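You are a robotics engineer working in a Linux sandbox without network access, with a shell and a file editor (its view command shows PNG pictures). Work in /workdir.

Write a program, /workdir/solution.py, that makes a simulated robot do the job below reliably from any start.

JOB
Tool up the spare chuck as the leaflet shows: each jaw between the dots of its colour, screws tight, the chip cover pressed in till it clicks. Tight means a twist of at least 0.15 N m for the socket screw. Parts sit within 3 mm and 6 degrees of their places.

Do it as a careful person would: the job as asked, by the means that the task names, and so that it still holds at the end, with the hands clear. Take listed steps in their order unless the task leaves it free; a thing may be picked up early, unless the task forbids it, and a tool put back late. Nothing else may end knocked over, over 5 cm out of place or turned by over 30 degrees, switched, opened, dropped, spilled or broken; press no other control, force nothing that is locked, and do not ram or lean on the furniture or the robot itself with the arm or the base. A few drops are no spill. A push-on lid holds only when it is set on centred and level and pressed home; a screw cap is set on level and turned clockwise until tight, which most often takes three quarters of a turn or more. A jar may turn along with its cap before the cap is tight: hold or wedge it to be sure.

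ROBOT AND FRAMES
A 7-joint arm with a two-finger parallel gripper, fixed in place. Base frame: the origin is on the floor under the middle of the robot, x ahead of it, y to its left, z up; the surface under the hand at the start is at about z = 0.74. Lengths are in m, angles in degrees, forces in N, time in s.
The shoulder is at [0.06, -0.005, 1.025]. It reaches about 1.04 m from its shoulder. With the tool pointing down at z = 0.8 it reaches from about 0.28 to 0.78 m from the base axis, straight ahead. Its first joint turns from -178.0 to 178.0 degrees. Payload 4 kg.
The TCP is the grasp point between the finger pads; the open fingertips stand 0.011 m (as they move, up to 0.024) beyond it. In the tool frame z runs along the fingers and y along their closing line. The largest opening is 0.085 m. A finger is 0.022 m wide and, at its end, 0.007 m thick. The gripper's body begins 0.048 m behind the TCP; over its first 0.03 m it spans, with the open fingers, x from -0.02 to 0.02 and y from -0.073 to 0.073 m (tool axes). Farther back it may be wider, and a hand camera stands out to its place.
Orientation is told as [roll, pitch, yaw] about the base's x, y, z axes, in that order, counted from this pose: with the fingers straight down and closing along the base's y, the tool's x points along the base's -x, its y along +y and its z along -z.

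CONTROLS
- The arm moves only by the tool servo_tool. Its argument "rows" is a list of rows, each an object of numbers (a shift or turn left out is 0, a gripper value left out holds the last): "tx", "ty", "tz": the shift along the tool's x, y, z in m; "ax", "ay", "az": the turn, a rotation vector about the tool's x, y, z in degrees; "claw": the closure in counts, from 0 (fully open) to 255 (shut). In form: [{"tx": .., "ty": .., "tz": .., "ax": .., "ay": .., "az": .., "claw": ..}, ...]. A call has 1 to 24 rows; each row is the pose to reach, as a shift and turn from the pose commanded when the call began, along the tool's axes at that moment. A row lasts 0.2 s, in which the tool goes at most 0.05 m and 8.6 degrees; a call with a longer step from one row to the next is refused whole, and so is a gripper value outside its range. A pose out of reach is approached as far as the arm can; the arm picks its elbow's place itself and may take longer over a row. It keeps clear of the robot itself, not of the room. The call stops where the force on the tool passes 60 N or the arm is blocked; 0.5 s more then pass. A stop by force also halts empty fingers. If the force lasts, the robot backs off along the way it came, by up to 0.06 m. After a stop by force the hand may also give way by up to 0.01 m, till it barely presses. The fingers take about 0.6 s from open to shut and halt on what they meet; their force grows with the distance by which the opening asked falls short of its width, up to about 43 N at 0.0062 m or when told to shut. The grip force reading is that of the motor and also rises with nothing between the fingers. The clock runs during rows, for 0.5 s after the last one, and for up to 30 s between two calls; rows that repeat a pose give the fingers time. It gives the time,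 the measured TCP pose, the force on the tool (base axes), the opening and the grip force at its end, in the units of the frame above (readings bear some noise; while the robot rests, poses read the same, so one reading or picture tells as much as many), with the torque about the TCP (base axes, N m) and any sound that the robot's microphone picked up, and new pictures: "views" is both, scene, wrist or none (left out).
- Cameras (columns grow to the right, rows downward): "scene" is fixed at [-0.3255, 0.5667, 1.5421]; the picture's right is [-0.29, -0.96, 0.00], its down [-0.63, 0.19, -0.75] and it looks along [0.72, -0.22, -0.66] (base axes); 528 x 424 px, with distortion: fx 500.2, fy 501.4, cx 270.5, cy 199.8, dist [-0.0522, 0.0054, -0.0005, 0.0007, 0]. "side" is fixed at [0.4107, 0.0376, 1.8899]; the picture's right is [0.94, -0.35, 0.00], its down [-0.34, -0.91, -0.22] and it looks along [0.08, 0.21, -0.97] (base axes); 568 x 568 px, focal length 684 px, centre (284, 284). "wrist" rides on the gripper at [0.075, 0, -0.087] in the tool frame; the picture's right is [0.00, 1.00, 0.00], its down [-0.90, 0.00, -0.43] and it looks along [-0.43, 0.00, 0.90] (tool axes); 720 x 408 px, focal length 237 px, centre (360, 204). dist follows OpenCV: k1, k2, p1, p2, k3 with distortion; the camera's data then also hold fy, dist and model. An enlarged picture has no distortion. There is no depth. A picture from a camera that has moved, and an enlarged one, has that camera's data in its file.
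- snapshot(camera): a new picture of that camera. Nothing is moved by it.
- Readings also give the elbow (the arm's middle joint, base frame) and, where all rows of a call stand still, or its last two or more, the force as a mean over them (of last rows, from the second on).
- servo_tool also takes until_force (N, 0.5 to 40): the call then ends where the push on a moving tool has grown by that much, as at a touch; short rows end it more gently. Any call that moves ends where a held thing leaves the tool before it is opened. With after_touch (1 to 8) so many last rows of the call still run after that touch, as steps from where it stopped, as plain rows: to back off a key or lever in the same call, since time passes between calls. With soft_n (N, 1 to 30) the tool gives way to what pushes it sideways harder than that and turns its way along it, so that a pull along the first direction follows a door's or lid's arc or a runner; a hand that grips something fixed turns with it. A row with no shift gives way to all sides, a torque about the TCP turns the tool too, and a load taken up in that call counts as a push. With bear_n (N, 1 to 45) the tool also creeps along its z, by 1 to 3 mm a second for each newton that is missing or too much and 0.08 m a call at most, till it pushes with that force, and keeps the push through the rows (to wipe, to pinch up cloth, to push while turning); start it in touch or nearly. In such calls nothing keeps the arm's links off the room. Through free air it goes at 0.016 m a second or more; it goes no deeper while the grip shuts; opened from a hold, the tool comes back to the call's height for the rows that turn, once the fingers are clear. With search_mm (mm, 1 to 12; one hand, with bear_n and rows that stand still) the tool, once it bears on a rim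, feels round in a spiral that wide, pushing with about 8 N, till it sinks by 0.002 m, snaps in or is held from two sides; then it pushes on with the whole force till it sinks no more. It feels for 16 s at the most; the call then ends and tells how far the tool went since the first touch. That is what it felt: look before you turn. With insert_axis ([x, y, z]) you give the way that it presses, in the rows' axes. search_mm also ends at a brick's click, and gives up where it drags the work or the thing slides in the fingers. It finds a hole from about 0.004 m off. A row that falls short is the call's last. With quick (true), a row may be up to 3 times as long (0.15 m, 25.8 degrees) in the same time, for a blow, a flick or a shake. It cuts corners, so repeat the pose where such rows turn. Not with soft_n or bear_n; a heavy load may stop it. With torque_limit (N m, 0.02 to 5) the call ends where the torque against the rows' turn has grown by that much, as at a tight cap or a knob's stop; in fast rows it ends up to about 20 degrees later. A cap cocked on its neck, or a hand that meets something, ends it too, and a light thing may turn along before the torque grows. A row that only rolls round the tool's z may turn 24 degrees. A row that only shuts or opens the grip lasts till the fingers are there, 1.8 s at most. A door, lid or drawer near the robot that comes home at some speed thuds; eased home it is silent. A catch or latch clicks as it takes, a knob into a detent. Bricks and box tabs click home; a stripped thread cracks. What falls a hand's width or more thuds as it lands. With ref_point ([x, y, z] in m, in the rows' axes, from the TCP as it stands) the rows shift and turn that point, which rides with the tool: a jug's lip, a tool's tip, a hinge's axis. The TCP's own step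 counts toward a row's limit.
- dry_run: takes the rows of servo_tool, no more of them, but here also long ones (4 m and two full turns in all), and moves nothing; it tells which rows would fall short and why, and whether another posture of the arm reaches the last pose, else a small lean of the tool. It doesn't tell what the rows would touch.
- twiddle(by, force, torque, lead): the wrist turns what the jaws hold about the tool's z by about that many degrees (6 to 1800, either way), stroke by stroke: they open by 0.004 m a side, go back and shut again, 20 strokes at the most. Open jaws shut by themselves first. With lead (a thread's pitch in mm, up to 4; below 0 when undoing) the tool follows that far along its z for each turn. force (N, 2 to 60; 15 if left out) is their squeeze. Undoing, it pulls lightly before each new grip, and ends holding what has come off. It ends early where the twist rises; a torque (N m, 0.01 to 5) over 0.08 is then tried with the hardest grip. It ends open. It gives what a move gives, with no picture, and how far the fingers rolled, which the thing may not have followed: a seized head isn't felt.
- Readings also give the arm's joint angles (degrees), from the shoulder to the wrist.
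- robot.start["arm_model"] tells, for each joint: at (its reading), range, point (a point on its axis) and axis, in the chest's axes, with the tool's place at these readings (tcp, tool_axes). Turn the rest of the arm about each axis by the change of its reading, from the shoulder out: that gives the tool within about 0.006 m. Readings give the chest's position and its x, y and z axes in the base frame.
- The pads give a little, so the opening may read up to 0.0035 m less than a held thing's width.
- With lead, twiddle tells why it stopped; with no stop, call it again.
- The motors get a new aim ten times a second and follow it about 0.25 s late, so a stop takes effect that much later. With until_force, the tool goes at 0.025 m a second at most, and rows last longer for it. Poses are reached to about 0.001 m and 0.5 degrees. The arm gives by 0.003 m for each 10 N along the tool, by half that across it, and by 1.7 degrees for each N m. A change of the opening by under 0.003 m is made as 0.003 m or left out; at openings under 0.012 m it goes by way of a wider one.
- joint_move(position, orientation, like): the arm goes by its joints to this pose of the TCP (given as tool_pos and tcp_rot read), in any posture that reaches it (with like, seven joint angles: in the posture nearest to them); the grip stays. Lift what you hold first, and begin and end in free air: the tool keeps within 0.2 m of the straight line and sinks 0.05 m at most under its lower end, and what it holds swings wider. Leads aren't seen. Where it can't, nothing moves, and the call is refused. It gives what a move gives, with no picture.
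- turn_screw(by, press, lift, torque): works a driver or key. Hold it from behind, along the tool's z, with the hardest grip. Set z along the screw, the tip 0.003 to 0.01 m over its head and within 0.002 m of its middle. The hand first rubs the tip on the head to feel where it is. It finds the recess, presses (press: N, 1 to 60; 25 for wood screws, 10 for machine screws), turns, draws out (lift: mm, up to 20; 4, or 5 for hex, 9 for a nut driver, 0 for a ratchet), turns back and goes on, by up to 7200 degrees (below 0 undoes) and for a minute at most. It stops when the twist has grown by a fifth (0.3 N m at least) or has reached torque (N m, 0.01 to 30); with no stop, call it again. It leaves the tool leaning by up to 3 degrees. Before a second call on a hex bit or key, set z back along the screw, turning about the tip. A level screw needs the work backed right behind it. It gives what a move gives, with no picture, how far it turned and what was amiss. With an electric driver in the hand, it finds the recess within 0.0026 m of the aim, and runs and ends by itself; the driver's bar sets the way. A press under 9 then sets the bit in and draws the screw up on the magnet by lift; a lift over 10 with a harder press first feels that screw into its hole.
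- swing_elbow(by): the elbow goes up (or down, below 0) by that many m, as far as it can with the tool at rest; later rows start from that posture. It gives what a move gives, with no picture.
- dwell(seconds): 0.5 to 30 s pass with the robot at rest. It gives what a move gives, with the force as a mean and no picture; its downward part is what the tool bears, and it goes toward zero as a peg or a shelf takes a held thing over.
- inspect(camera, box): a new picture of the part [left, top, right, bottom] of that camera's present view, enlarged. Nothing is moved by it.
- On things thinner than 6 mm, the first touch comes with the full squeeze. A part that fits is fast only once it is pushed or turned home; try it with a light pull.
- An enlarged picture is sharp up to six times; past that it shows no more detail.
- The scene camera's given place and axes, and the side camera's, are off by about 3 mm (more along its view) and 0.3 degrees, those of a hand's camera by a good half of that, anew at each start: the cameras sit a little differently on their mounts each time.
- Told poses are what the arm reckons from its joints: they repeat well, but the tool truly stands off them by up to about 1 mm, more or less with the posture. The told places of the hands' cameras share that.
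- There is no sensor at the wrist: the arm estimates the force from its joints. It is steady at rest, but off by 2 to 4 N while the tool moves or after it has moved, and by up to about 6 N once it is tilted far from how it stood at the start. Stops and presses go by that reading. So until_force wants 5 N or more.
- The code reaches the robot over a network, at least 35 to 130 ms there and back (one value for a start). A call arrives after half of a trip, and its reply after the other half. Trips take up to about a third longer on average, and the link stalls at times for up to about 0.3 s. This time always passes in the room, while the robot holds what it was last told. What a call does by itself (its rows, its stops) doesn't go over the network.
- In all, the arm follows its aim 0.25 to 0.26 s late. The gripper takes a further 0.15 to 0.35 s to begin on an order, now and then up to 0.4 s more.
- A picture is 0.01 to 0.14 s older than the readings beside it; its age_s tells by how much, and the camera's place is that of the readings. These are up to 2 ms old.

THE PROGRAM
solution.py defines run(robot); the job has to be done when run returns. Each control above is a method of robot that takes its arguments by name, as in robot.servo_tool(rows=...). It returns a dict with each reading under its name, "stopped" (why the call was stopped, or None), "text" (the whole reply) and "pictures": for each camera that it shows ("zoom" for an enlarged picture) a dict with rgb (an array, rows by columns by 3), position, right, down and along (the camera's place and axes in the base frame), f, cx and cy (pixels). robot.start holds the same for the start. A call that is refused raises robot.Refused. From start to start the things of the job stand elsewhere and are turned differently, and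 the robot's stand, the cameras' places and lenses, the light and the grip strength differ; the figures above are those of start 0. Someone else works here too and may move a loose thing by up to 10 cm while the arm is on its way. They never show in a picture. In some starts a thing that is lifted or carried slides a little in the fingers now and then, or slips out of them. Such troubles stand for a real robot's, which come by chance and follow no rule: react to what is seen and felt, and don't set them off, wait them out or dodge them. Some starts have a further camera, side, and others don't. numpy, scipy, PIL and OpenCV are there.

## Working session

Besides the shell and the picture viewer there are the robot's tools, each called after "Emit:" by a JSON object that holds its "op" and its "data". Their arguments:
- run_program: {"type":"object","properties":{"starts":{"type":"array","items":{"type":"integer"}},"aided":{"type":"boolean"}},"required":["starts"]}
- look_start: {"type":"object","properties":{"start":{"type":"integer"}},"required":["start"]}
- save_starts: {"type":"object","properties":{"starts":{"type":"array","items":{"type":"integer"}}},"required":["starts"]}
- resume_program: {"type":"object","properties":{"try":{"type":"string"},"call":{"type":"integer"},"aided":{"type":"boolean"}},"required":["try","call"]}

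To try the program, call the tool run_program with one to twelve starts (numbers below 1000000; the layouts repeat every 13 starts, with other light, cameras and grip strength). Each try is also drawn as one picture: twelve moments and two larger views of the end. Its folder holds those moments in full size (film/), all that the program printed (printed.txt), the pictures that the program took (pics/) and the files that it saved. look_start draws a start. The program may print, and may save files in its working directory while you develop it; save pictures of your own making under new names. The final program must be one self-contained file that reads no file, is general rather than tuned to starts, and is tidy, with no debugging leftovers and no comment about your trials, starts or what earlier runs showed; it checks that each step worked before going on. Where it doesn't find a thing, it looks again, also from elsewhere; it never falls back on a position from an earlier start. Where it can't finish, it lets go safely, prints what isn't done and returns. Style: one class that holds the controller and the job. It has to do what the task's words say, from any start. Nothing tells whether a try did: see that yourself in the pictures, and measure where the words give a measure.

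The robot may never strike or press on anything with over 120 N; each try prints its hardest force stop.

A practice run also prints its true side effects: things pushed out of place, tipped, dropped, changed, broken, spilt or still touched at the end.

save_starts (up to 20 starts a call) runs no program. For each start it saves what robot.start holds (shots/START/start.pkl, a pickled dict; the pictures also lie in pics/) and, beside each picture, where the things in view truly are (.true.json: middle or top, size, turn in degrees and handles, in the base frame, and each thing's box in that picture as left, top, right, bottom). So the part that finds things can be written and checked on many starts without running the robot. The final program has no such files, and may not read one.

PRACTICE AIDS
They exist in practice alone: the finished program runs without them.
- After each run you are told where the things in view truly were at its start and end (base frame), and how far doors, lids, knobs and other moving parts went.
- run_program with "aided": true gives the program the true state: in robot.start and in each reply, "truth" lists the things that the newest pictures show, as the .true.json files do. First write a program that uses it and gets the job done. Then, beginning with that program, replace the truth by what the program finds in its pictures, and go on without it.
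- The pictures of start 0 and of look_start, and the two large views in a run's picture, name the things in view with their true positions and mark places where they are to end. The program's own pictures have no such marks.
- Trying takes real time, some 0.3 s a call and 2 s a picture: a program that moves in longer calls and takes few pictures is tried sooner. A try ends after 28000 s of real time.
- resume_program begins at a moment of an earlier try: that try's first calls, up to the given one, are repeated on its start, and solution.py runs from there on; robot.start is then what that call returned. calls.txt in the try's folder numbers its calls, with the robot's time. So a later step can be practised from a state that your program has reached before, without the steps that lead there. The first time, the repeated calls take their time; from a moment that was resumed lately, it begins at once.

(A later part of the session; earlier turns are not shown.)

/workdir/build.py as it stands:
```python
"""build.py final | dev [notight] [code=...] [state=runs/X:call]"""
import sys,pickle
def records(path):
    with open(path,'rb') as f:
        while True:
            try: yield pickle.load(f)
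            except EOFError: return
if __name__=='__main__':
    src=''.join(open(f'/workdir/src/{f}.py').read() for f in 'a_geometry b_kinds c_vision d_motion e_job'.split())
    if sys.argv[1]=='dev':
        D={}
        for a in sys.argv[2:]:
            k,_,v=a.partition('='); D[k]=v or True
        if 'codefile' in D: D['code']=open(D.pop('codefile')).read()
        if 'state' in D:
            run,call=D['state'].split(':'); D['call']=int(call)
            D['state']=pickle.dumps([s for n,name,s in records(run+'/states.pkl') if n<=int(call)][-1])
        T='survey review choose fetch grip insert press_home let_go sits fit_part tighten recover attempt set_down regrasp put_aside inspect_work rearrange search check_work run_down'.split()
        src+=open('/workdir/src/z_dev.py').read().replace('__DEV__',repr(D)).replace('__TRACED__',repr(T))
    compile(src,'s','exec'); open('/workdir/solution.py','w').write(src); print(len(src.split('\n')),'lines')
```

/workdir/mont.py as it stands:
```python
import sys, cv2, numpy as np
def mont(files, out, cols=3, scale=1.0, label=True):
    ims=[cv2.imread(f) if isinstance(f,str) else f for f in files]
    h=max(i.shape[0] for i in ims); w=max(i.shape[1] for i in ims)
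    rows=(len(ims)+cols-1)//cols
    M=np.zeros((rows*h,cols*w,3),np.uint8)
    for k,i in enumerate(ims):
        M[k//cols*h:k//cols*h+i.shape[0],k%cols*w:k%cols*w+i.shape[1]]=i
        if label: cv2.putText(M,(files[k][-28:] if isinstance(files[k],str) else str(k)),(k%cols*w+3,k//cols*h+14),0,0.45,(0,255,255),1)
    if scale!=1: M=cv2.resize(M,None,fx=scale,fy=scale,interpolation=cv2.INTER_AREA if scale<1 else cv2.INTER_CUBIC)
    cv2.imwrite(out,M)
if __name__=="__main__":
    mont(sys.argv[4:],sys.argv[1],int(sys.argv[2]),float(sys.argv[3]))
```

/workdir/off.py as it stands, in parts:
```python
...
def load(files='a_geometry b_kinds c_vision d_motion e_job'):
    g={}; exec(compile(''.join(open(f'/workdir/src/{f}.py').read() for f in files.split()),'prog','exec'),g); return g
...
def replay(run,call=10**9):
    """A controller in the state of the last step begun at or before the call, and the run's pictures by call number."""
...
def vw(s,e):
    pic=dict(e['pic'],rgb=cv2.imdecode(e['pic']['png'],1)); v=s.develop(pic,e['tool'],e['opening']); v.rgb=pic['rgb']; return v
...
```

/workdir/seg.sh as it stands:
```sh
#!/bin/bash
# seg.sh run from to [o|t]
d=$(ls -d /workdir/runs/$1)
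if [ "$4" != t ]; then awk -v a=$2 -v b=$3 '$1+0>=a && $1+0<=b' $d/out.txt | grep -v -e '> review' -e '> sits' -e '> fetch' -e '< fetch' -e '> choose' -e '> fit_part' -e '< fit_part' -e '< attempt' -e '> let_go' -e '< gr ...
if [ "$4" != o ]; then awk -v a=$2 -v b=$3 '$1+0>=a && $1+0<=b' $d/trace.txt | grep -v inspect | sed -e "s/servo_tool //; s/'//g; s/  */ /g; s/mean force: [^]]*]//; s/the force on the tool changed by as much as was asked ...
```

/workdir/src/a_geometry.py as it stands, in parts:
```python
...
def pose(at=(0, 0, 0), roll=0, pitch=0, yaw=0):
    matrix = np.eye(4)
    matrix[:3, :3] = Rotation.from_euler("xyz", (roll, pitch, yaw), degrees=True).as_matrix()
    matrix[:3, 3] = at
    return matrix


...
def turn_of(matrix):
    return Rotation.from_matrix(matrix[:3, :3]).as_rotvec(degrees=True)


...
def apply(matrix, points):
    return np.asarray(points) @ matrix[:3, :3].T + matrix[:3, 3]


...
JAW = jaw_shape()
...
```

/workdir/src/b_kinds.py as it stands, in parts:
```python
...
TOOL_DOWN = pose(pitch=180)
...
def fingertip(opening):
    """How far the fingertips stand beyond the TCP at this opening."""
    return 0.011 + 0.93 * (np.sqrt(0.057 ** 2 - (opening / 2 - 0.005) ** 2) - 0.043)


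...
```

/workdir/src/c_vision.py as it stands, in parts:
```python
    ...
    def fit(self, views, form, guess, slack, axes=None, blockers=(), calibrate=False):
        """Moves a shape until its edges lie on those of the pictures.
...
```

```bash
cd /workdir; grep -n "attempt jaw key\|attempt jaw (red" runs/013_start4/out.txt | cut -c1-80; W=150 ./seg.sh 013_start4 56 72; W=150 ./seg.sh 013_start4 112 128
```

```text
28:  51   81.1  > attempt jaw key (red) jaw key <[ 0.5499 -0.2004  0.8139] [ 0. 
47:  70  106.5  < attempt jaw key@[ 0.5499 -0.2004  0.8219]/l0/s1.51 cpu 1.2
48:  70  106.5  > attempt jaw key (yellow) jaw key <[ 0.4899 -0.235   0.8139] [ 
67:  90  134.1  < attempt jaw key@[ 0.4899 -0.235   0.8219]/l0/s1.46 cpu 1.0
68:  90  134.1  > attempt jaw key (blue) jaw key <[ 0.49   -0.1657  0.8139] [  0
87: 108  157.5  < attempt jaw key@[ 0.49   -0.1657  0.8219]/l0/s1.60 cpu 0.7
88: 108  157.5  > attempt jaw (red) red jaw <[ 0.5759 -0.2005  0.8209] [ 0.   0.
 57 92.4 > insert <[ 0.5499 -0.2004 0.8139] [ 0. 0. -0.1]>
 60 96.0 fit measure_hold KEY share 0.49 mm [ 0.14 -0.2 0.01] deg [ 0.02 -0.55 -0.04]
 61 96.0 fit measure_seat CHUCK share 0.49 mm [0.25 0.15 0.06] deg [0. 0. 0.03]
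 67 103.6 < let_go jaw key@[ 0.5502 -0.2003 0.8222]/l0/s1.51 cpu 0.0
 70 106.5 fit sits KEY share 0.69 mm [-0.23 0.2 0. ] deg [ 0. 0. -0.18]
 70 106.5 < sits True cpu 0.1
 70 106.5 > attempt jaw key (yellow) jaw key <[ 0.4899 -0.235 0.8139] [ 0. 0. -120.1]>
 70 106.5 < choose plan(jaw key@[0.561 0.1407 0.7489]/l0/s1.38 cost 12 tilt 0 open 0.032 tool <[0.561 0.1407 0.7732] [180. 0. -15.7]>) cpu 0.2
56 {rows: 1} t 91.0 [ 0.3959 -0.0462 0.7734] [ -0.1 0.3 -174.5] F [-2.9, 1.6, 0.3] Tz 0.22 op 0.0198 
57 {rows: 4} t 92.4 [ 0.3963 -0.0466 0.8087] [ -0.1 0.3 -174.5] F [-0.4, 0.0, -2.2] Tz -0.01 op 0.0198 
58 swing_elbow {by: 0.3} t 93.3 [ 0.3961 -0.0467 0.8084] [ -0.1 0.3 -174.5] F [-0.5, 0.0, -2.1] Tz -0.01 op 0.0198 out of reach, approached as far as 
59 {rows: 10} t 96.0 [ 0.5504 -0.2003 0.8648] [ 0. -0.5 -179.9] F [-2.7, 0.6, 0.2] Tz 0.06 op 0.0198 
62 {rows: 2} t 97.3 [ 0.5503 -0.1982 0.862 ] [ -0.2 0.6 179.8] F [-0.4, 0.0, -0.4] Tz 0.12 op 0.0198 
63 {rows: 2} t 98.3 [ 0.5505 -0.2002 0.8584] [ -0.2 0.6 179.8] F [-1.5, 0.8, -2.9] Tz 0.07 op 0.0198 
64 {rows: 2} t 99.3 [ 0.5491 -0.2001 0.8565] [ -0.2 0.6 179.8] F [-0.8, 0.0, -0.8] Tz 0.08 op 0.0198 
65 {rows: 4, until_force: 8} t 100.7 [ 0.5497 -0.2006 0.8467] [ -0.2 0.6 179.8] F [-1.1, -0.6, 0.0] Tz 0.08 op 0.0198 
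66 {rows: 1} t 102.2 [ 0.5498 -0.2005 0.8467] [ -0.2 0.6 179.8] F [-1.0, -0.7, 0.3] Tz 0.07 op 0.025 
67 {rows: 4} t 103.6 [ 0.5491 -0.2003 0.8873] [ -0.1 0.8 179.7] F [-4.4, -1.5, 0.3] Tz -0.07 op 0.0253 
68 swing_elbow {by: 0.3} t 104.8 [ 0.5491 -0.2007 0.8862] [ -0.1 0.8 179.7] F [-0.8, -0.4, 0.0] Tz 0.09 op 0.0253 out of reach, approached as far as t
69 {rows: 3} t 106.5 [ 0.5393 -0.1995 0.9224] [ -0.1 -0.1 179.7] F [-3.0, -0.2, -0.5] Tz 0.06 op 0.0851 
71 swing_elbow {by: 0.3} t 107.8 [ 0.5393 -0.1995 0.9224] [ -0.1 -0.1 179.7] F [-2.9, -0.2, -0.5] Tz 0.06 op 0.0851 out of reach, approached as far as
72 {rows: 11} t 110.6 [0.5619 0.1402 0.8524] [ 0.4 0.2 164.1] F [-3.6, -0.1, -0.5] Tz 0.16 op 0.032 
 114 167.5 > insert <[ 0.5759 -0.2005 0.8209] [ 0. 0. -0.1]>
 116 170.0 fit measure_hold JAW share 0.17 mm [ 1.9 -0.09 0.15] deg [ 0.04 -1.35 -0.17]
 117 170.0 fit measure_seat CHUCK share 0.41 mm [0.21 0.06 0.02] deg [0. 0. 0.]
 125 183.7 fit measure_hold JAW share 0.25 mm [ 1.15 -0.13 0.09] deg [ 0.03 -1. -0.1 ]
 126 183.7 fit measure_seat CHUCK share 0.39 mm [-0.46 0.18 0.02] deg [0. 0. 0.01]
112 {rows: 13, until_force: 12} t 164.4 [ 0.448 -0.0501 0.7756] [ 0.3 -0.2 145.6] F [-1.5, 0.1, -0.7] Tz 0.23 op 0.0422 
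113 {rows: 1} t 166.1 [ 0.4483 -0.0497 0.7758] [ -0.1 -0.1 145.7] F [-0.6, 0.4, 0.7] Tz 0.16 op 0.0301 
114 {rows: 4} t 167.5 [ 0.4484 -0.0499 0.8112] [ -0.1 -0.1 145.7] F [-2.2, 0.3, -1.8] Tz -0.02 op 0.0301 
115 {rows: 9} t 170.0 [ 0.5531 -0.2003 0.8765] [ 0.2 0. 179.6] F [-1.9, -0.4, -2.1] Tz 0.08 op 0.0301 
118 {rows: 2} t 171.3 [ 0.5548 -0.1985 0.873 ] [ 0.2 0. -179.9] F [-2.5, 0.2, -0.7] Tz 0.15 op 0.0301 
119 {rows: 2} t 172.3 [ 0.5541 -0.1995 0.8706] [ 0.2 0. -179.9] F [0.1, -2.7, -3.1] Tz 0.16 op 0.0301 
120 {rows: 2} t 173.3 [ 0.5543 -0.2009 0.8678] [ 0.2 0. -179.9] F [-3.0, 1.4, -0.6] Tz 0.16 op 0.0301 
121 {rows: 4, until_force: 8} t 174.8 [ 0.5538 -0.2004 0.8606] [ 0.1 0.5 -179.9] F [-2.9, 0.5, -0.3] Tz 0.19 op 0.0301 STOP stopped in row 4: FORCE
122 {rows: 3, until_force: 8} t 176.0 [ 0.5538 -0.2005 0.8603] [ 0.1 0.9 -179.9] F [-5.4, 1.9, 6.2] Tz 0.2 op 0.0301 
123 {rows: 3, bear_n: 10, search_mm: 4} t 182.7 [ 0.5519 -0.2004 0.8604] [ 0.4 2.2 -179.8] F [-0.4, 0.1, 1.0] Tz 0.1 op 0.0301 STOP stopped in row 3: 
124 {rows: 2} t 183.7 [ 0.5513 -0.2 0.8769] [ 0.4 2.1 -179.8] F [-0.2, 0.7, -0.6] Tz -0.01 op 0.0301 
127 {rows: 2} t 185.0 [ 0.5541 -0.1991 0.8725] [ 0.1 0.2 -179.8] F [-1.7, -0.2, -2.1] Tz 0.15 op 0.0301 
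128 {rows: 2} t 186.0 [ 0.5539 -0.1992 0.8701] [ 0.1 0.2 -179.8] F [-1.6, 0.3, -0.7] Tz 0.22 op 0.0301 
```

```bash
cd /workdir; d=runs/013_start4/ov; e=runs/013_start12/ov; ls $e | grep -v detect | tr '\n' ' '; python3 mont.py pics/m.png 2 1 $d/0116* $d/0117* $d/0125* $d/0135* $(ls $e/*measure_hold_JAW* | sed -n 3p)  $(ls $e/*measure_seat_CHUCK* | sed -n 7p)
```

```text
0020_survey_CHUCK.jpg 0038_measure_hold_COVER.jpg 0039_measure_seat_CHUCK.jpg 0051_sits_COVER.jpg 0059_measure_hold_KEY.jpg 0060_measure_seat_CHUCK.jpg 0069_sits_KEY.jpg 0077_measure_hold_KEY.jpg 0078_measure_seat_CHUCK.jpg 0087_sits_KEY.jpg 0097_measure_hold_KEY.jpg 0098_measure_seat_CHUCK.jpg 0106_sits_KEY.jpg 0115_measure_hold_JAW.jpg 0116_measure_seat_CHUCK.jpg 0124_sits_JAW.jpg 0133_measure_hold_JAW.jpg 0134_measure_seat_CHUCK.jpg 0142_sits_JAW.jpg 0150_measure_hold_JAW.jpg 0151_measure_seat_CHUCK.jpg 0159_measure_hold_JAW.jpg 0160_measure_seat_CHUCK.jpg 0168_measure_hold_JAW.jpg 0169_measure_seat_CHUCK.jpg 
```

View /workdir/pics/m.png

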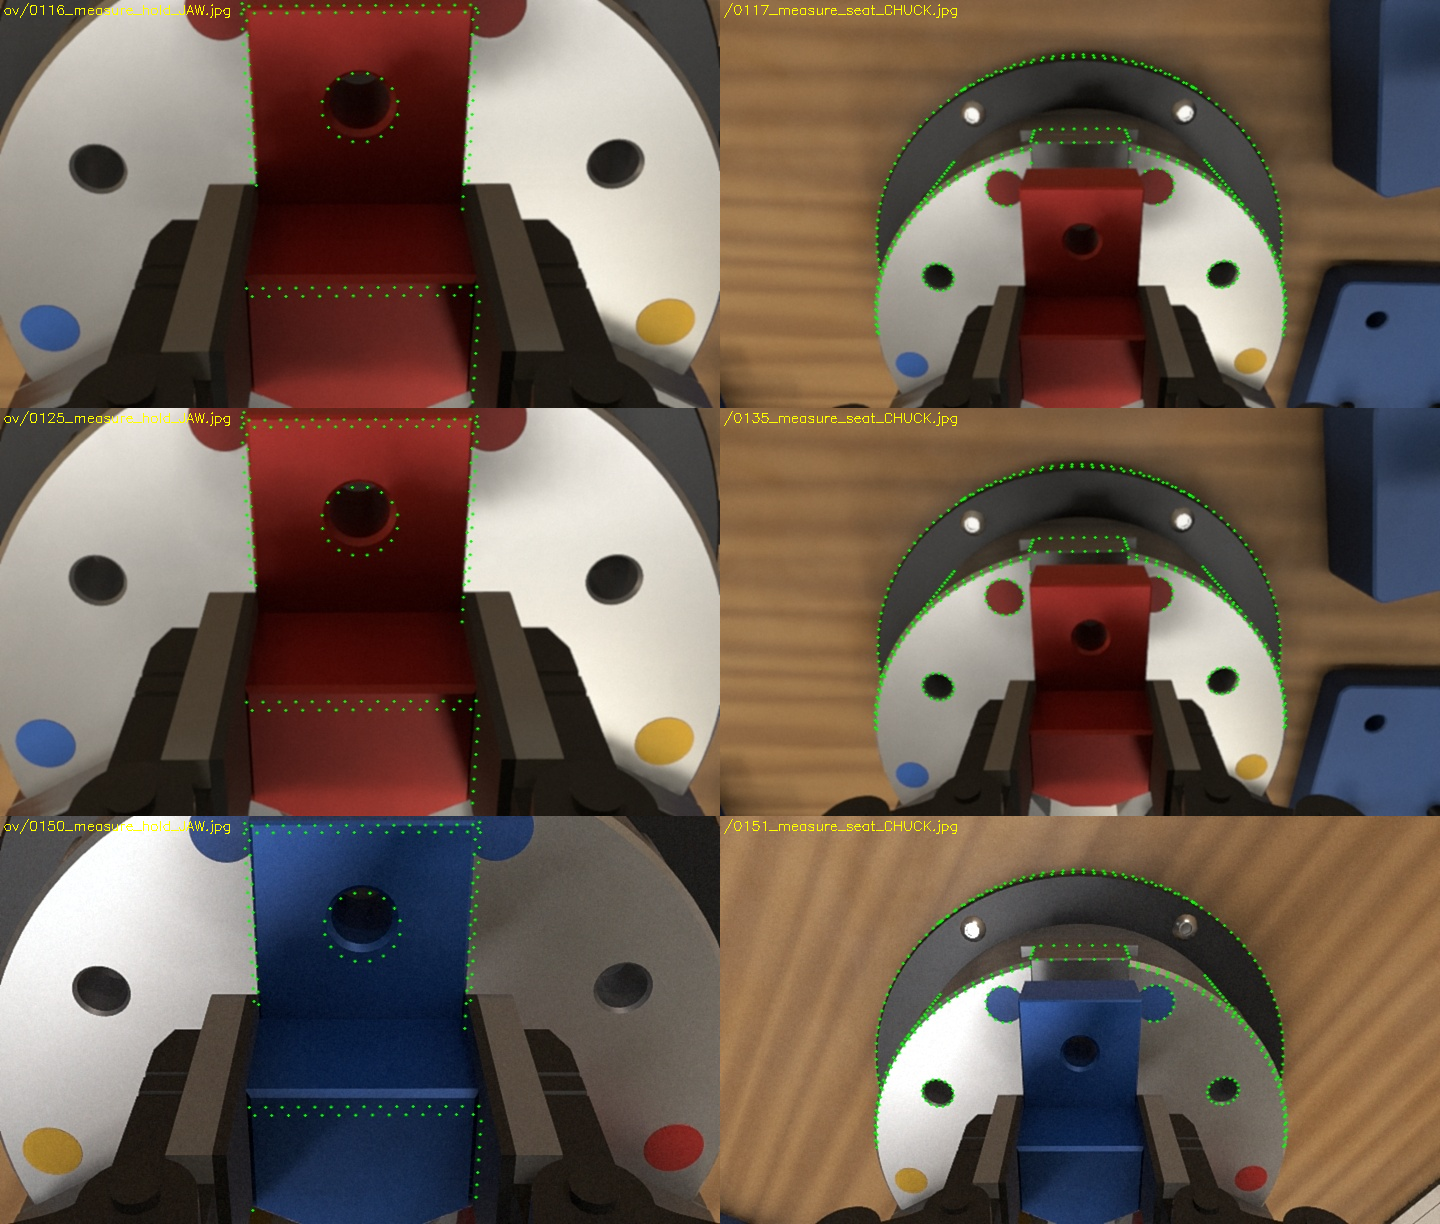

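```bash
cd /workdir; grep -h "measure_hold" runs/013_*/out.txt | awk '{print $5}' | sort | uniq -c; for d in runs/013_*; do grep "measure_hold" $d/out.txt | awk -v d=${d##*start} '{gsub(/[\[\]]/," "); if ($7<0.35 || $9>0.9 || $9<-0.9 || $14>1.5 || $14<-1.5) print d,$1,$5,$7,$9,$10,$11,"|",$14}'; done; cat > t11.py <<'EOF'
from off import *
for run,n in (('013_start4',116),('013_start12',150),('013_start12',133)):
    s,V=replay(run,n); e=V[n]; v=vw(s,e)
    t=min((t for t in e['truth'] if t['name']=='top jaw'),key=lambda t:norm(t['centre']-e['tool'][:3,3])); print(t)
    best=None
    for yaw in (0,180):
        hold=TOOL_DOWN@pose((0,0,-(fingertip(.03)-.011)),yaw=yaw)@pose((.022,0,-.022)); axes=e['tool']@pose((0,0,fingertip(.03)-.011))
        g=e['tool']@hold; at,sh=s.fit([v],JAW,g,(3,.3,3,.5,6,.5),axes)
        m=inv(axes)@at@inv(g)@axes
        if best is None or sh>best[0]: best=(sh,m[:3,3]*1000,turn_of(m),apply(at,JAW.middle),apply(g,JAW.middle))
    print(best)
EOF
python3 t11.py
```

```text
     11 COVER
     33 JAW
     34 KEY
      6 POST
     24 SCREW
0 213 SCREW 0.33 -0.13 -0.01 0. | 0.16
0 235 SCREW 0.29 0.53 -0.08 0.04 | -0.66
0 285 SCREW 0.27 0.09 0.16 0.04 | 1.3
1 174 SCREW 0.26 0.09 0.02 0.03 | 0.14
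1 237 SCREW 0.18 0.14 -0.24 -0.01 | 0.85
10 37 COVER 0.31 0.13 0.24 0.01 | -0.29
10 206 SCREW 0.24 0.44 0.3 0.03 | -0.2
10 246 SCREW 0.31 0.45 0.01 0.01 | 0.09
10 295 SCREW 0.19 0.92 -0.08 0.03 | -0.41
11 234 JAW 0.30 1.43 -0.39 0.09 | -0.49
11 269 SCREW 0.32 -0.19 -0.15 -0.02 | -0.39
11 287 SCREW 0.32 -0.09 -0.31 -0.01 | -0.03
12 97 KEY 0.48 0.96 -0.07 0.08 | -0.08
12 150 JAW 0.33 1.54 -0.06 0.15 | -1.34
12 159 JAW 0.34 0.38 -0.09 0.14 | -1.78
12 168 JAW 0.31 0.79 -0.03 0.13 | -1.18
3 181 SCREW 0.33 -0.02 0.08 -0. | 0.24
3 200 SCREW 0.29 0.08 0.06 -0.02 | 0.
3 242 SCREW 0.33 0.17 -0.07 -0.02 | 0.51
4 116 JAW 0.17 1.9 -0.09 0.15 | -1.35
4 125 JAW 0.25 1.15 -0.13 0.09 | -1.
4 134 JAW 0.23 1.17 -0.13 0.09 | -0.85
5 175 SCREW 0.29 -0.09 0.04 -0.01 | 0.13
5 192 SCREW 0.33 0. -0.03 -0.02 | 0.21
6 172 SCREW 0.26 -0.31 -0.17 -0.03 | 0.26
6 189 SCREW 0.34 -0. -0.14 -0.03 | -0.02
7 228 SCREW 0.28 0.07 0.08 0.01 | 0.37
7 263 SCREW 0.20 -0.18 0.17 -0.01 | 0.42
{'name': 'top jaw', 'centre': [0.562, -0.2, 0.854], 'size': [0.054, 0.03, 0.036], 'yaw': 0.0, 'tilt': 2, 'foot_top_z': [0.835, 0.873]}
(np.float64(0.3076923076923077), array([ 0.607, -0.049,  4.379]), array([-0.006, -2.573, -0.03 ]), array([ 0.563, -0.2  ,  0.856]), array([ 0.562, -0.2  ,  0.86 ]))
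{'name': 'top jaw', 'centre': [0.557, 0.197, 0.853], 'size': [0.054, 0.03, 0.036], 'yaw': 165.0, 'tilt': 2, 'foot_top_z': [0.834, 0.872]}
(np.float64(0.41353383458646614), array([ 1.182, -0.004,  4.004]), array([ 0.104, -2.641, -0.118]), array([0.556, 0.197, 0.853]), array([0.557, 0.197, 0.858]))
{'name': 'top jaw', 'centre': [0.622, 0.131, 0.859], 'size': [0.054, 0.03, 0.036], 'yaw': -75.0, 'tilt': 1, 'foot_top_z': [0.841, 0.878]}
(np.float64(0.6511627906976745), array([ 0.336, -0.088, -0.006]), array([ 0.43 , -0.811,  0.11 ]), array([0.622, 0.131, 0.859]), array([0.622, 0.131, 0.859]))
```

```bash
cd /workdir; W=190 ./seg.sh 013_start1 199 236 | grep -v 'FAIL\|recover\|swing'; d=runs/013_start1/ov; python3 mont.py pics/m.png 2 1 $d/020[0-9]_detect* $d/021[0-9]_detect* $d/0237* $d/0174*; ls $d/02[0-3]*
```

```text
 200 310.0 fit sits SCREW share 0.48 mm [ 0.31 0.02 -0. ] deg [0. 0. 0.01]
 200 310.0 < sits True cpu 0.1
 200 310.0 > attempt tightening (yellow) screw@[ 0.4766 -0.3063 0.836 ]/l0/s1.33 <[ 0.5095 -0.2491 0.81 ] [ 0. 0. -119.9]>
 200 310.0 > tighten screw@[ 0.4766 -0.3063 0.836 ]/l0/s1.33 <[ 0.5095 -0.2491 0.81 ] [ 0. 0. -119.9]>
 200 310.0 > attempt screw (blue) screw <[ 0.4764 -0.192 0.8195] [ 0. 0. 120.1]>
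 200 310.0 < choose plan(screw@[ 0.464 -0.3825 0.7456]/l83/s1.36 cost 86 tilt 32 open 0.026 tool <[ 0.4568 -0.4073 0.7687] [180. -32. 73.8]>) cpu 0.2
 202 312.7 < review [screw@[ 0.4645 -0.3835 0.7456]/l83/s1.35] cpu 0.1
 202 312.7 > grip plan(screw@[ 0.4645 -0.3835 0.7456]/l83/s1.35 cost 85 tilt 32 open 0.026 tool <[ 0.4572 -0.4084 0.7687] [180. -32. 73.7]>)
 208 322.7 < choose plan(screw@[ 0.4645 -0.3835 0.7456]/l83/s1.35 cost 91 tilt 32 open 0.026 tool <[ 0.4572 -0.4084 0.7687] [-180. 32. -106.3]>) cpu 0.1
 211 329.2 < review [screw@[ 0.4652 -0.3776 0.7456]/l83/s1.38] cpu 0.1
 211 329.2 > grip plan(screw@[ 0.4652 -0.3776 0.7456]/l83/s1.38 cost 85 tilt 32 open 0.026 tool <[ 0.4595 -0.4029 0.7687] [-180. 32. -102.7]>)
 217 338.8 < choose plan(screw@[ 0.4652 -0.3776 0.7456]/l83/s1.38 cost 125 tilt 32 open 0.026 tool <[ 0.4595 -0.4029 0.7687] [-180. 32. -102.7]>) cpu 0.1
 220 341.1 < review [screw@[ 0.4641 -0.372 0.7456]/l83/s1.32] cpu 0.1
 220 341.1 > grip plan(screw@[ 0.4641 -0.372 0.7456]/l83/s1.32 cost 125 tilt 32 open 0.026 tool <[ 0.4598 -0.3975 0.7687] [-180. 32. -99.5]>)
 226 350.5 < choose plan(screw@[ 0.4641 -0.372 0.7456]/l83/s1.32 cost 132 tilt 32 open 0.026 tool <[ 0.4598 -0.3975 0.7687] [180. -32. 80.5]>) cpu 0.1
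 230 357.9 < review [screw@[ 0.466 -0.3664 0.7456]/l83/s1.29] cpu 0.2
 230 357.9 > grip plan(screw@[ 0.466 -0.3664 0.7456]/l83/s1.29 cost 125 tilt 32 open 0.026 tool <[ 0.4628 -0.3922 0.7687] [-180. -32. 83.]>)
 234 365.5 > insert <[ 0.4764 -0.192 0.8195] [ 0. 0. -89.9]>
199 {rows: 3} t 310.0 [ 0.4719 -0.3151 0.9361] [ 0.3 -0.1 -119.8] F [2.6, 1.6, 0.6] Tz -0.14 op 0.0853 
201 {rows: 8} t 312.7 [ 0.4441 -0.4472 0.8355] [ 0. 32.2 -106.4] F [1.0, 0.6, 0.0] Tz 0.08 op 0.0268 
203 {rows: 2} t 314.1 [ 0.4486 -0.4391 0.8196] [ -0.5 32.1 -106.3] F [2.0, -0.2, 0.8] Tz 0.15 op 0.0268 
204 {rows: 14, until_force: 12} t 317.6 [ 0.4577 -0.4092 0.7687] [ 0.1 32. -106.4] F [0.6, -0.6, 0.9] Tz 0.16 op 0.0268 
205 {rows: 1} t 319.0 [ 0.4573 -0.4107 0.771 ] [ 0.2 32. -106.4] F [0.4, -1.4, 4.5] Tz 0.04 op 0.0 
206 {rows: 1} t 320.2 [ 0.458 -0.4087 0.7687] [ 0.2 32. -106.4] F [1.5, 1.2, 0.4] Tz 0.05 op 0.026 
207 {rows: 3} t 321.5 [ 0.4473 -0.4388 0.8201] [ -0.1 31.7 -106.3] F [0.3, 0.9, 0.7] Tz -0.1 op 0.026 
208 {rows: 2} t 322.7 [ 0.4473 -0.4389 0.8602] [ -0.1 31.7 -106.3] F [1.9, -0.3, 2.0] Tz 0.04 op 0.026 
209 {rows: 21} t 327.8 [ 0.4459 -0.448 0.8384] [ -9.6 -30.7 91.8] F [1.9, -0.4, 1.4] Tz 0.1 op 0.026 
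210 {rows: 4} t 329.2 [ 0.4455 -0.4491 0.8361] [ -0.2 -32.1 73.8] F [2.5, -0.3, 0.5] Tz 0.15 op 0.026 
212 {rows: 2} t 330.7 [ 0.4527 -0.4331 0.8198] [ 0.2 -32.1 77.2] F [1.9, 0.4, 1.1] Tz 0.05 op 0.026 
213 {rows: 13, until_force: 12} t 333.9 [ 0.4598 -0.4037 0.7685] [ -0.3 -32.1 77.5] F [2.0, 1.1, 1.0] Tz 0.17 op 0.026 
214 {rows: 1} t 335.2 [ 0.4599 -0.4043 0.7697] [ -0.4 -32.1 77.5] F [1.9, 0.3, 3.0] Tz 0.13 op 0.0065 
215 {rows: 1} t 336.4 [ 0.4596 -0.4036 0.7687] [ -0.4 -32.1 77.5] F [2.1, 0.8, 1.4] Tz 0.29 op 0.026 
216 {rows: 3} t 337.6 [ 0.4526 -0.4333 0.8199] [ 0.3 -31.7 77.2] F [1.6, 1.7, 1.0] Tz 0.15 op 0.026 
217 {rows: 2} t 338.8 [ 0.4527 -0.4338 0.8598] [ 0.3 -31.7 77.2] F [2.4, 0.6, 1.4] Tz 0.08 op 0.026 
219 {rows: 3} t 341.1 [ 0.4506 -0.4444 0.8366] [ 0.2 -32.2 77.3] F [2.5, 1.0, 1.4] Tz 0.1 op 0.026 
221 {rows: 2} t 342.5 [ 0.4544 -0.4284 0.8188] [ -0.2 -31.9 80.5] F [0.9, 1.4, -0.4] Tz 0.1 op 0.026 
222 {rows: 13, until_force: 12} t 345.8 [ 0.4605 -0.3984 0.7695] [ -0.2 -31.9 80.5] F [1.1, -0.5, 0.4] Tz 0.24 op 0.026 
223 {rows: 1} t 347.0 [ 0.4598 -0.3986 0.7706] [ -0.2 -31.9 80.5] F [1.0, -0.6, 2.5] Tz 0.21 op 0.0 
224 {rows: 1} t 348.2 [ 0.4602 -0.3982 0.7692] [ -0.1 -32. 80.4] F [0.5, -0.5, 0.9] Tz 0.03 op 0.026 
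225 {rows: 3} t 349.5 [ 0.4541 -0.4288 0.8198] [ -0.1 -32. 80.4] F [1.1, 0.3, 0.0] Tz 0.19 op 0.026 
226 {rows: 2} t 350.5 [ 0.4546 -0.4286 0.8605] [ -0.2 -31.9 80.5] F [1.9, 1.0, 1.0] Tz 0.25 op 0.026 
228 {rows: 21} t 356.5 [ 0.453 -0.4385 0.839 ] [ -9.6 30.7 -117.6] F [1.0, 0.1, 1.6] Tz 0.05 op 0.026 
229 {rows: 4} t 357.9 [ 0.453 -0.4393 0.8365] [ -0.2 32.1 -99.3] F [1.7, -0.1, 0.6] Tz 0.13 op 0.026 
231 {rows: 2} t 359.4 [ 0.4581 -0.4241 0.82 ] [ 0.3 32. -97.3] F [3.1, 1.1, 0.5] Tz 0.17 op 0.026 
232 {rows: 14, until_force: 12} t 362.9 [ 0.4634 -0.3917 0.7683] [ -0.3 32.2 -97.1] F [0.8, 0.2, 1.0] Tz 0.15 op 0.026 
233 {rows: 1} t 364.1 [ 0.4634 -0.3919 0.7688] [ -0.3 32.2 -97.1] F [1.8, -0.9, 1.9] Tz 0.13 op 0.0117 
234 {rows: 4} t 365.5 [ 0.4628 -0.3915 0.804 ] [ -0.3 32.2 -97.1] F [1.9, 0.1, 1.1] Tz 0.18 op 0.0117 
235 {rows: 21} t 370.6 [ 0.4761 -0.1721 0.8932] [ -0.2 -51.2 -89.7] F [1.4, -1.1, -1.1] Tz -0.03 op 0.0117 
236 {rows: 1} t 371.5 [ 0.476 -0.1721 0.8933] [ -0.2 -51.1 -89.7] F [1.7, -1.1, -0.8] Tz -0.06 op 0.0117 
runs/013_start1/ov/0200_sits_SCREW.jpg
runs/013_start1/ov/0202_detect.jpg
runs/013_start1/ov/0211_detect.jpg
runs/013_start1/ov/0220_detect.jpg
runs/013_start1/ov/0230_detect.jpg
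runs/013_start1/ov/0237_measure_hold_SCREW.jpg
runs/013_start1/ov/0238_measure_seat_CHUCK.jpg
```

View /workdir/pics/m.png

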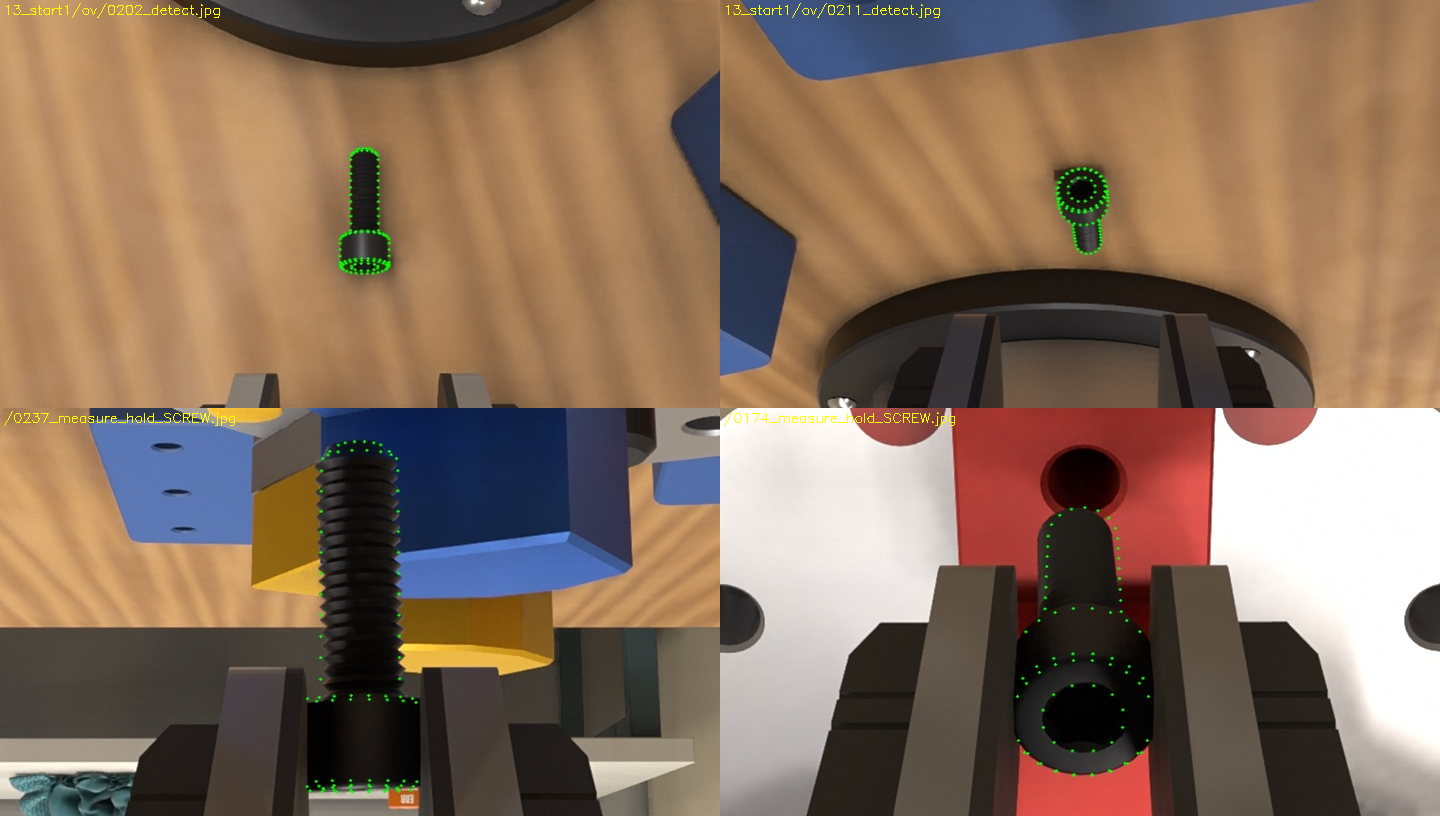

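```bash
cd /workdir; f() { echo "== $1"; W=150 ./seg.sh 013_start$1 $2 $3 | grep -v 'FAIL\|recover\|swing\|review'; }; f 0 232 255 | cut -c1-140; f 8 88 105;  f 11 118 137
```

```text
== 0
 235 350.3 fit measure_hold SCREW share 0.29 mm [ 0.53 -0.08 0.04] deg [-0.04 -0.66 -0.05]
 236 350.3 fit measure_seat CHUCK share 0.51 mm [0.28 0.67 0.09] deg [ 0. 0. -0.01]
 244 363.3 < let_go screw@[0.5174 0.2997 0.8375]/l1/s1.40 cpu 0.0
 247 367.1 fit sits SCREW share 0.51 mm [ 0.13 0.05 -0. ] deg [0. 0. 0.03]
 247 367.1 < sits True cpu 0.1
 247 367.1 > attempt tightening (yellow) screw@[0.5189 0.2973 0.8356]/l0/s1.40 <[0.5018 0.361 0.8096] [ 0. 0. -75.1]>
 247 367.1 > tighten screw@[0.5189 0.2973 0.8356]/l0/s1.40 <[0.5018 0.361 0.8096] [ 0. 0. -75.1]>
 247 367.1 > attempt screw (blue) screw <[0.4381 0.3782 0.8191] [ 0. 0. 164.9]>
 247 367.1 < choose plan(screw@[0.4836 0.2317 0.7452]/l83/s1.15 cost 34 tilt 7 open 0.026 tool <[0.4826 0.2411 0.77 ] [180. -7. 96.]>) cpu 1
 250 371.3 > grip plan(screw@[0.4839 0.2331 0.7452]/l83/s1.31 cost 38 tilt 7 open 0.026 tool <[0.4829 0.2426 0.77 ] [180. -7. 96.]>)
233 {rows: 21} t 347.9 [0.4936 0.2586 0.9253] [ -38.6 26.2 -140.4] F [-1.6, -0.2, -0.8] Tz -0.13 op 0.0115 
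234 {rows: 9} t 350.3 [0.5238 0.2787 0.8935] [ -0.1 50.8 -75.2] F [-0.8, 0.3, -0.8] Tz 0.02 op 0.0115 
237 {rows: 2} t 351.5 [0.5239 0.2797 0.8904] [ 0. 51.7 -75.1] F [-1.3, -1.5, -0.8] Tz -0.12 op 0.0115 
238 {rows: 2} t 352.5 [0.5239 0.2787 0.8873] [ 0. 51.7 -75.1] F [-1.8, 0.5, -0.6] Tz 0.07 op 0.0115 
239 {rows: 2} t 353.5 [0.5242 0.2787 0.8845] [ 0. 51.7 -75.1] F [-1.3, 0.0, -1.0] Tz 0.07 op 0.0115 
240 {rows: 7, until_force: 8} t 354.8 [0.5244 0.2788 0.8827] [ 0. 51.7 -75.1] F [-1.3, -0.4, 0.1] Tz 0.02 op 0.0115 STOP stopped in row 4: F
241 {rows: 6, until_force: 8} t 355.9 [0.5243 0.2784 0.8827] [ 0.3 52. -74.8] F [-1.3, 0.5, -0.1] Tz -0.06 op 0.0115 STOP stopped in row 3: 
242 {rows: 3, bear_n: 10, search_mm: 4} t 360.8 [0.5226 0.279 0.8644] [ 1.4 53.3 -73.9] F [-2.3, -0.2, -0.8] Tz -0.14 op 0.0115 STOP stopped
243 {rows: 1} t 361.9 [0.5225 0.2791 0.8642] [ 1.4 53.2 -73.9] F [-0.8, -0.7, -1.1] Tz -0.06 op 0.0192 
244 {rows: 4} t 363.3 [0.5227 0.2789 0.9041] [ 1.5 53.2 -73.8] F [-0.6, -0.5, -1.8] Tz 0.07 op 0.0192 
246 {rows: 10} t 367.1 [0.5218 0.2876 0.9357] [ -0.2 -0.1 -75.2] F [1.1, 0.8, 0.5] Tz 0.16 op 0.0851 
249 {rows: 5} t 371.3 [0.4839 0.2318 0.8495] [ 0.1 7.1 -83.6] F [0.8, 0.0, 0.0] Tz 0.12 op 0.0259 
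251 {rows: 2} t 374.1 [0.484 0.235 0.8296] [ 0.1 7. -84.1] F [0.0, 0.2, 1.1] Tz -0.02 op 0.0259 
252 {rows: 14, until_force: 12} t 377.4 [0.4829 0.2432 0.7697] [ 0.1 7. -84.1] F [0.9, -0.2, -0.6] Tz 0.23 op 0.0259 
253 {rows: 1} t 378.6 [0.483 0.2432 0.7702] [ 0.1 7.1 -84.1] F [1.1, -0.1, 0.6] Tz 0.24 op 0.0123 
254 {rows: 4} t 379.6 [0.4824 0.2429 0.7963] [ 0.1 7.1 -84. ] F [0.7, 0.9, -0.7] Tz -0.06 op 0.0 STOP stopped in row 3: the held thing left 
255 {rows: 2} t 380.5 [0.4824 0.2424 0.8367] [ 0.1 7.1 -84.1] F [2.0, 1.0, 0.2] Tz 0.18 op 0.0 
== 8
 89 145.3 > grip plan(jaw key@[ 0.6628 -0.0899 0.7475]/l0/s1.47 cost 79 tilt 7 open 0.032 tool <[ 0.6661 -0.084 0.7757] [180. 7. 61.4]>)
 95 156.6 < choose plan(jaw key@[ 0.6628 -0.0899 0.7475]/l0/s1.47 cost 86 tilt 7 open 0.032 tool <[ 0.6661 -0.084 0.7757] [-180. -7. -118.6]>) cpu 1.4
 98 164.4 > grip plan(jaw key@[ 0.6535 -0.0852 0.7475]/l0/s1.73 cost 31 tilt 0 open 0.032 tool <[ 0.6548 -0.0783 0.7718] [-180. 0. -100.8]>)
 102 172.0 > insert <[ 0.64 -0.1653 0.8125] [ 0. 0. 120.]>
88 {rows: 14} t 145.3 [ 0.6696 -0.0749 0.8546] [ -0.2 -7.2 -118.4] F [-1.4, 0.4, -0.3] Tz -0.25 op 0.0319 
90 {rows: 2} t 147.9 [ 0.6693 -0.0775 0.8353] [ 0.2 -6.8 -118.5] F [-1.1, 0.1, -0.3] Tz 0.06 op 0.0319 
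91 {rows: 14, until_force: 12} t 151.3 [ 0.6666 -0.0846 0.7761] [ -0.1 -7.2 -118.4] F [-0.6, -0.7, 1.1] Tz -0.03 op 0.0319 
92 {rows: 1} t 153.1 [ 0.668 -0.0837 0.7801] [ 0.2 -7. -118.4] F [-1.0, -0.6, 0.2] Tz -0.07 op 0.0 STOP stopped in row 1: the held thing left the tool
93 {rows: 1} t 154.3 [ 0.6679 -0.0837 0.78 ] [ 0.2 -7. -118.4] F [-1.0, -0.4, -0.3] Tz -0.12 op 0.0319 
94 {rows: 3} t 155.5 [ 0.6704 -0.0771 0.8349] [ 0.2 -7. -118.4] F [-1.2, -0.1, -0.6] Tz -0.13 op 0.0319 
95 {rows: 2} t 156.6 [ 0.67 -0.0781 0.8757] [ 0.2 -7. -118.4] F [-1.2, 0.1, -1.0] Tz -0.24 op 0.0319 
96 {rows: 21} t 163.0 [ 0.6707 -0.0755 0.8566] [ 1.9 6.8 76.8] F [-0.2, -1.0, -0.7] Tz -0.04 op 0.0319 
97 {rows: 4} t 164.4 [ 0.6705 -0.0756 0.8546] [ 0.4 6.8 61.2] F [-0.9, 0.7, -0.9] Tz -0.03 op 0.0319 
99 {rows: 4} t 166.2 [ 0.6547 -0.0775 0.8314] [-0.1 0.3 79.2] F [-0.5, -0.8, -0.7] Tz -0.1 op 0.0319 
100 {rows: 13, until_force: 12} t 169.4 [ 0.6555 -0.079 0.7722] [ 0.2 0. 79.2] F [-0.7, 0.4, 0.4] Tz 0.06 op 0.0319 
101 {rows: 1} t 170.6 [ 0.6555 -0.079 0.7724] [ 0.2 0. 79.2] F [-0.6, 0.4, 0.4] Tz 0.06 op 0.0199 
102 {rows: 4} t 172.0 [ 0.6547 -0.0789 0.8072] [ 0.2 0. 79.2] F [-0.5, -0.4, -1.0] Tz 0.15 op 0.0199 
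104 {rows: 10} t 175.6 [ 0.6361 -0.1595 0.8762] [ 0. 0.1 119.9] F [-1.2, -0.3, -0.7] Tz -0.01 op 0.0 STOP stopped in row 9: the held thing left the to
105 {rows: 2} t 176.6 [ 0.6363 -0.1596 0.9168] [ 0. 0.1 119.8] F [-0.1, 0.4, 0.4] Tz -0.1 op 0.0 
== 11
 118 175.3 > grip plan(jaw key@[0.4233 0.3044 0.7491]/l0/s1.56 cost 74 tilt 7 open 0.024 tool <[0.4141 0.3095 0.776 ] [180. 7. 150.9]>)
 124 186.1 < choose plan(jaw key@[0.4233 0.3044 0.7491]/l0/s1.56 cost 81 tilt 7 open 0.024 tool <[0.4141 0.3095 0.776 ] [180. -7. -29.1]>) cpu 1.5
 131 204.3 > grip plan(jaw key@[0.4134 0.2812 0.7471]/l89/s1.57 cost 5 tilt 0 open 0.032 tool <[0.4169 0.2832 0.7674] [180. 0. 30.9]>)
 135 215.3 > set_down <[0.1731 0.398 0.7471] [-60. 90. 0.]>
119 {rows: 2} t 178.2 [0.4079 0.3131 0.8359] [ -0.2 -7. -29. ] F [-0.3, 0.1, -0.4] Tz -0.13 op 0.0234 
120 {rows: 14, until_force: 12} t 181.6 [0.4146 0.3094 0.7758] [ -0.2 -7.1 -29.1] F [1.6, -0.7, -0.3] Tz -0.03 op 0.0234 
121 {rows: 1} t 182.8 [0.4159 0.3118 0.7805] [ 0.5 -7.2 -29.1] F [0.9, -1.7, 3.7] Tz 0.02 op 0.0 
122 {rows: 1} t 184.0 [0.4142 0.3096 0.7753] [ 0.1 -7.4 -29.1] F [-1.5, -0.4, -0.9] Tz 0.1 op 0.0241 
123 {rows: 3} t 185.2 [0.4077 0.3129 0.836 ] [ 0. -6.6 -29.1] F [1.9, -2.5, 0.1] Tz 0.08 op 0.0241 
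124 {rows: 2} t 186.1 [0.4083 0.3128 0.8761] [ 0. -6.6 -29.1] F [1.0, -0.9, -0.1] Tz 0.1 op 0.0241 
125 {rows: 21} t 192.5 [0.4057 0.3144 0.8568] [ 1.9 6.8 166.3] F [1.5, -1.2, 0.9] Tz 0.02 op 0.0241 
126 {rows: 4} t 193.9 [0.4054 0.3144 0.8556] [ 0. 6.9 150.7] F [1.7, -1.3, -2.0] Tz 0.1 op 0.0241 
130 {rows: 10} t 204.3 [0.4167 0.2833 0.8471] [ 0.1 0.1 -150.8] F [1.6, 0.1, 1.8] Tz 0.28 op 0.0318 
132 {rows: 2} t 209.5 [0.4159 0.2831 0.8274] [ 0.1 0. -149.4] F [2.3, -1.9, -1.0] Tz 0.11 op 0.0318 
133 {rows: 13, until_force: 12} t 212.7 [0.4173 0.283 0.7672] [ 0.1 0. -148.8] F [-0.7, 0.4, 2.2] Tz 0.09 op 0.0318 
134 {rows: 1} t 213.9 [0.417 0.2831 0.7684] [ 0.1 0. -148.8] F [-1.0, 0.4, 2.6] Tz 0.03 op 0.0199 
135 {rows: 4} t 215.3 [0.4175 0.2827 0.8024] [ 0.1 0. -148.9] F [0.4, -1.2, 0.4] Tz 0.1 op 0.0199 
136 {rows: 12} t 216.7 [0.3649 0.3283 0.8591] [ -0.1 0. -141.9] F [-0.4, -2.0, 0.9] Tz 0.15 op 0.0 STOP stopped in row 4: the held thing left the tool
137 {rows: 2} t 217.7 [0.365 0.3283 0.8998] [ -0.2 0. -141.9] F [-0.3, -1.7, 0.0] Tz 0.06 op 0.0 
```

```bash
cd /workdir; f() { echo "== $1"; W=150 ./seg.sh 013_start$1 $2 $3 | grep -v 'FAIL\|recover\|swing'; }; f 3 29 48 | cut -c1-150; f 12 288 291; head -3 runs/013_start2/trace.txt | cut -c1-200; python3 -c "
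import pickle
S=pickle.load(open('shots/2/start.pkl','rb')); print({k:S[k] for k in ('tool_pos','tcp_rot','joint angles','elbow')})"; grep -c . runs/013_start3/printed.txt; grep -h "did not get hold\|slipped" runs/013_*/out.txt | grep -v FAIL | wc -l
```

```text
== 3
 31 48.6 < review [chip cover@[0.4364 0.5278 0.7555]/l0/s1.75] cpu 0.2
 31 48.6 > grip plan(chip cover@[0.4364 0.5278 0.7555]/l0/s1.75 cost 0 tilt 0 open 0.028 tool <[0.4364 0.5278 0.7805] [180. 0. 150.1]>)
 37 58.1 < choose plan(chip cover@[0.4364 0.5278 0.7555]/l0/s1.75 cost 2 tilt 0 open 0.028 tool <[0.4364 0.5278 0.7805] [180. 0. 105.1]>) cpu 0.1
 39 60.5 < review [chip cover@[0.4965 0.5712 0.7555]/l0/s1.68, jaw key@[0.5071 0.4901 0.7485]/l0/s1.56] cpu 0.3
 40 60.5 < review [red jaw@[0.2823 0.4293 0.7585]/l0/s1.68, blue jaw@[0.2701 0.5016 0.7585]/l0/s1.55, chip cover@[0.4964 0.5713 0.7555]/l0/s1.54, jaw 
 42 63.7 < review [chip cover@[0.4963 0.5711 0.7555]/l0/s1.84] cpu 0.2
 42 63.7 > grip plan(chip cover@[0.4963 0.5711 0.7555]/l0/s1.84 cost 11 tilt 7 open 0.028 tool <[0.4968 0.5691 0.7803] [180. -7. 104.6]>)
 46 71.1 > insert <[0.5024 0.3604 0.8025] [ 0. 0. -14.9]>
 48 73.8 fit measure_hold COVER share 0.62 mm [0.16 0.03 0.09] deg [-0.01 -0.69 -0. ]
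30 {rows: 8} t 48.6 [0.4364 0.5279 0.8605] [ 0.2 0. -15. ] F [2.6, -0.2, 0.7] Tz -0.24 op 0.0284 
32 {rows: 3} t 50.1 [0.4366 0.5281 0.8399] [ -0.3 -0.1 -29.9] F [2.8, -1.1, 1.3] Tz -0.26 op 0.0284 
33 {rows: 13, until_force: 12} t 53.3 [0.4367 0.5278 0.7799] [ 0.1 0.1 -29.8] F [2.9, 0.2, 0.7] Tz -0.13 op 0.0284 
34 {rows: 1} t 54.6 [0.4364 0.5278 0.7809] [ 0.1 0.1 -29.8] F [2.3, 0.1, -0.1] Tz -0.28 op 0.0 
35 {rows: 1} t 55.8 [0.4364 0.5278 0.7808] [ 0.1 0.1 -29.8] F [2.3, 0.1, -0.1] Tz -0.26 op 0.028 
36 {rows: 3} t 57.0 [0.436 0.5284 0.8406] [ 0.1 0.1 -29.8] F [0.8, 0.7, 0.9] Tz -0.38 op 0.028 
37 {rows: 2} t 58.1 [0.4356 0.5285 0.881 ] [ 0.2 0.1 -29.8] F [1.6, -0.6, 0.6] Tz -0.29 op 0.028 
38 {rows: 8} t 60.5 [0.437 0.5276 0.8606] [ 0.1 -0.4 -75.4] F [2.2, -0.8, 1.5] Tz -0.23 op 0.028 
41 {rows: 4} t 63.7 [0.499 0.5598 0.8585] [ -0.1 7.1 -75.2] F [1.0, -0.1, 0.6] Tz -0.23 op 0.028 
43 {rows: 2} t 65.2 [0.4987 0.5618 0.8402] [ -0.2 7.1 -75.2] F [2.0, 0.3, 1.0] Tz -0.24 op 0.028 
44 {rows: 14, until_force: 12} t 68.6 [0.4971 0.5691 0.7809] [ 0.2 6.9 -75.5] F [2.9, 0.4, 0.7] Tz -0.24 op 0.028 
45 {rows: 1} t 69.8 [0.4972 0.5691 0.781 ] [ 0.2 6.9 -75.5] F [3.0, 0.4, 0.9] Tz -0.23 op 0.0156 
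46 {rows: 4} t 71.1 [0.4968 0.5692 0.8156] [ 0.2 6.9 -75.5] F [2.4, -0.5, -0.8] Tz -0.35 op 0.0156 
47 {rows: 10} t 73.8 [0.5032 0.3577 0.8629] [ 0.1 7.1 -89.7] F [1.8, -0.6, 0.1] Tz -0.14 op 0.0156 
== 12
289 {rows: 21} t 438.8 [0.613 0.1387 1.0517] [ -0.1 -0.2 -75.5] F [0.9, 1.8, -2.6] Tz 0.05 op 0.0853 
290 {rows: 19} t 443.9 [ 0.4724 -0.4913 1.053 ] [ 0.1 -0.1 -139.9] F [-1.8, 0.8, -1.5] Tz 0.15 op 0.0853 
291 {rows: 3} t 445.1 [ 0.4553 -0.4726 1.093 ] [ 0.2 0. -139.9] F [-2.5, 0.6, -0.4] Tz 0.16 op 0.0853 
1 joint_move REFUSED it found no way there; nothing moved
2 servo_tool {'rows': 2} t 2.2 [0.0017 0.3762 1.1149] [0.2 0.  0.1] F [0.4, 0.9, -1.0] Tz -0.23 op 0.0853  
3 joint_move REFUSED it found no way there; nothing moved
{'tool_pos': [0.0014, 0.3766, 1.0748], 'tcp_rot': [0.1, 0.0, 0.1], 'joint angles': [98.5, 9.7, -0.2, 90.4, 0.0, 79.8, 81.4], 'elbow': [0.0549, 0.071, 1.4402]}
15
42
```

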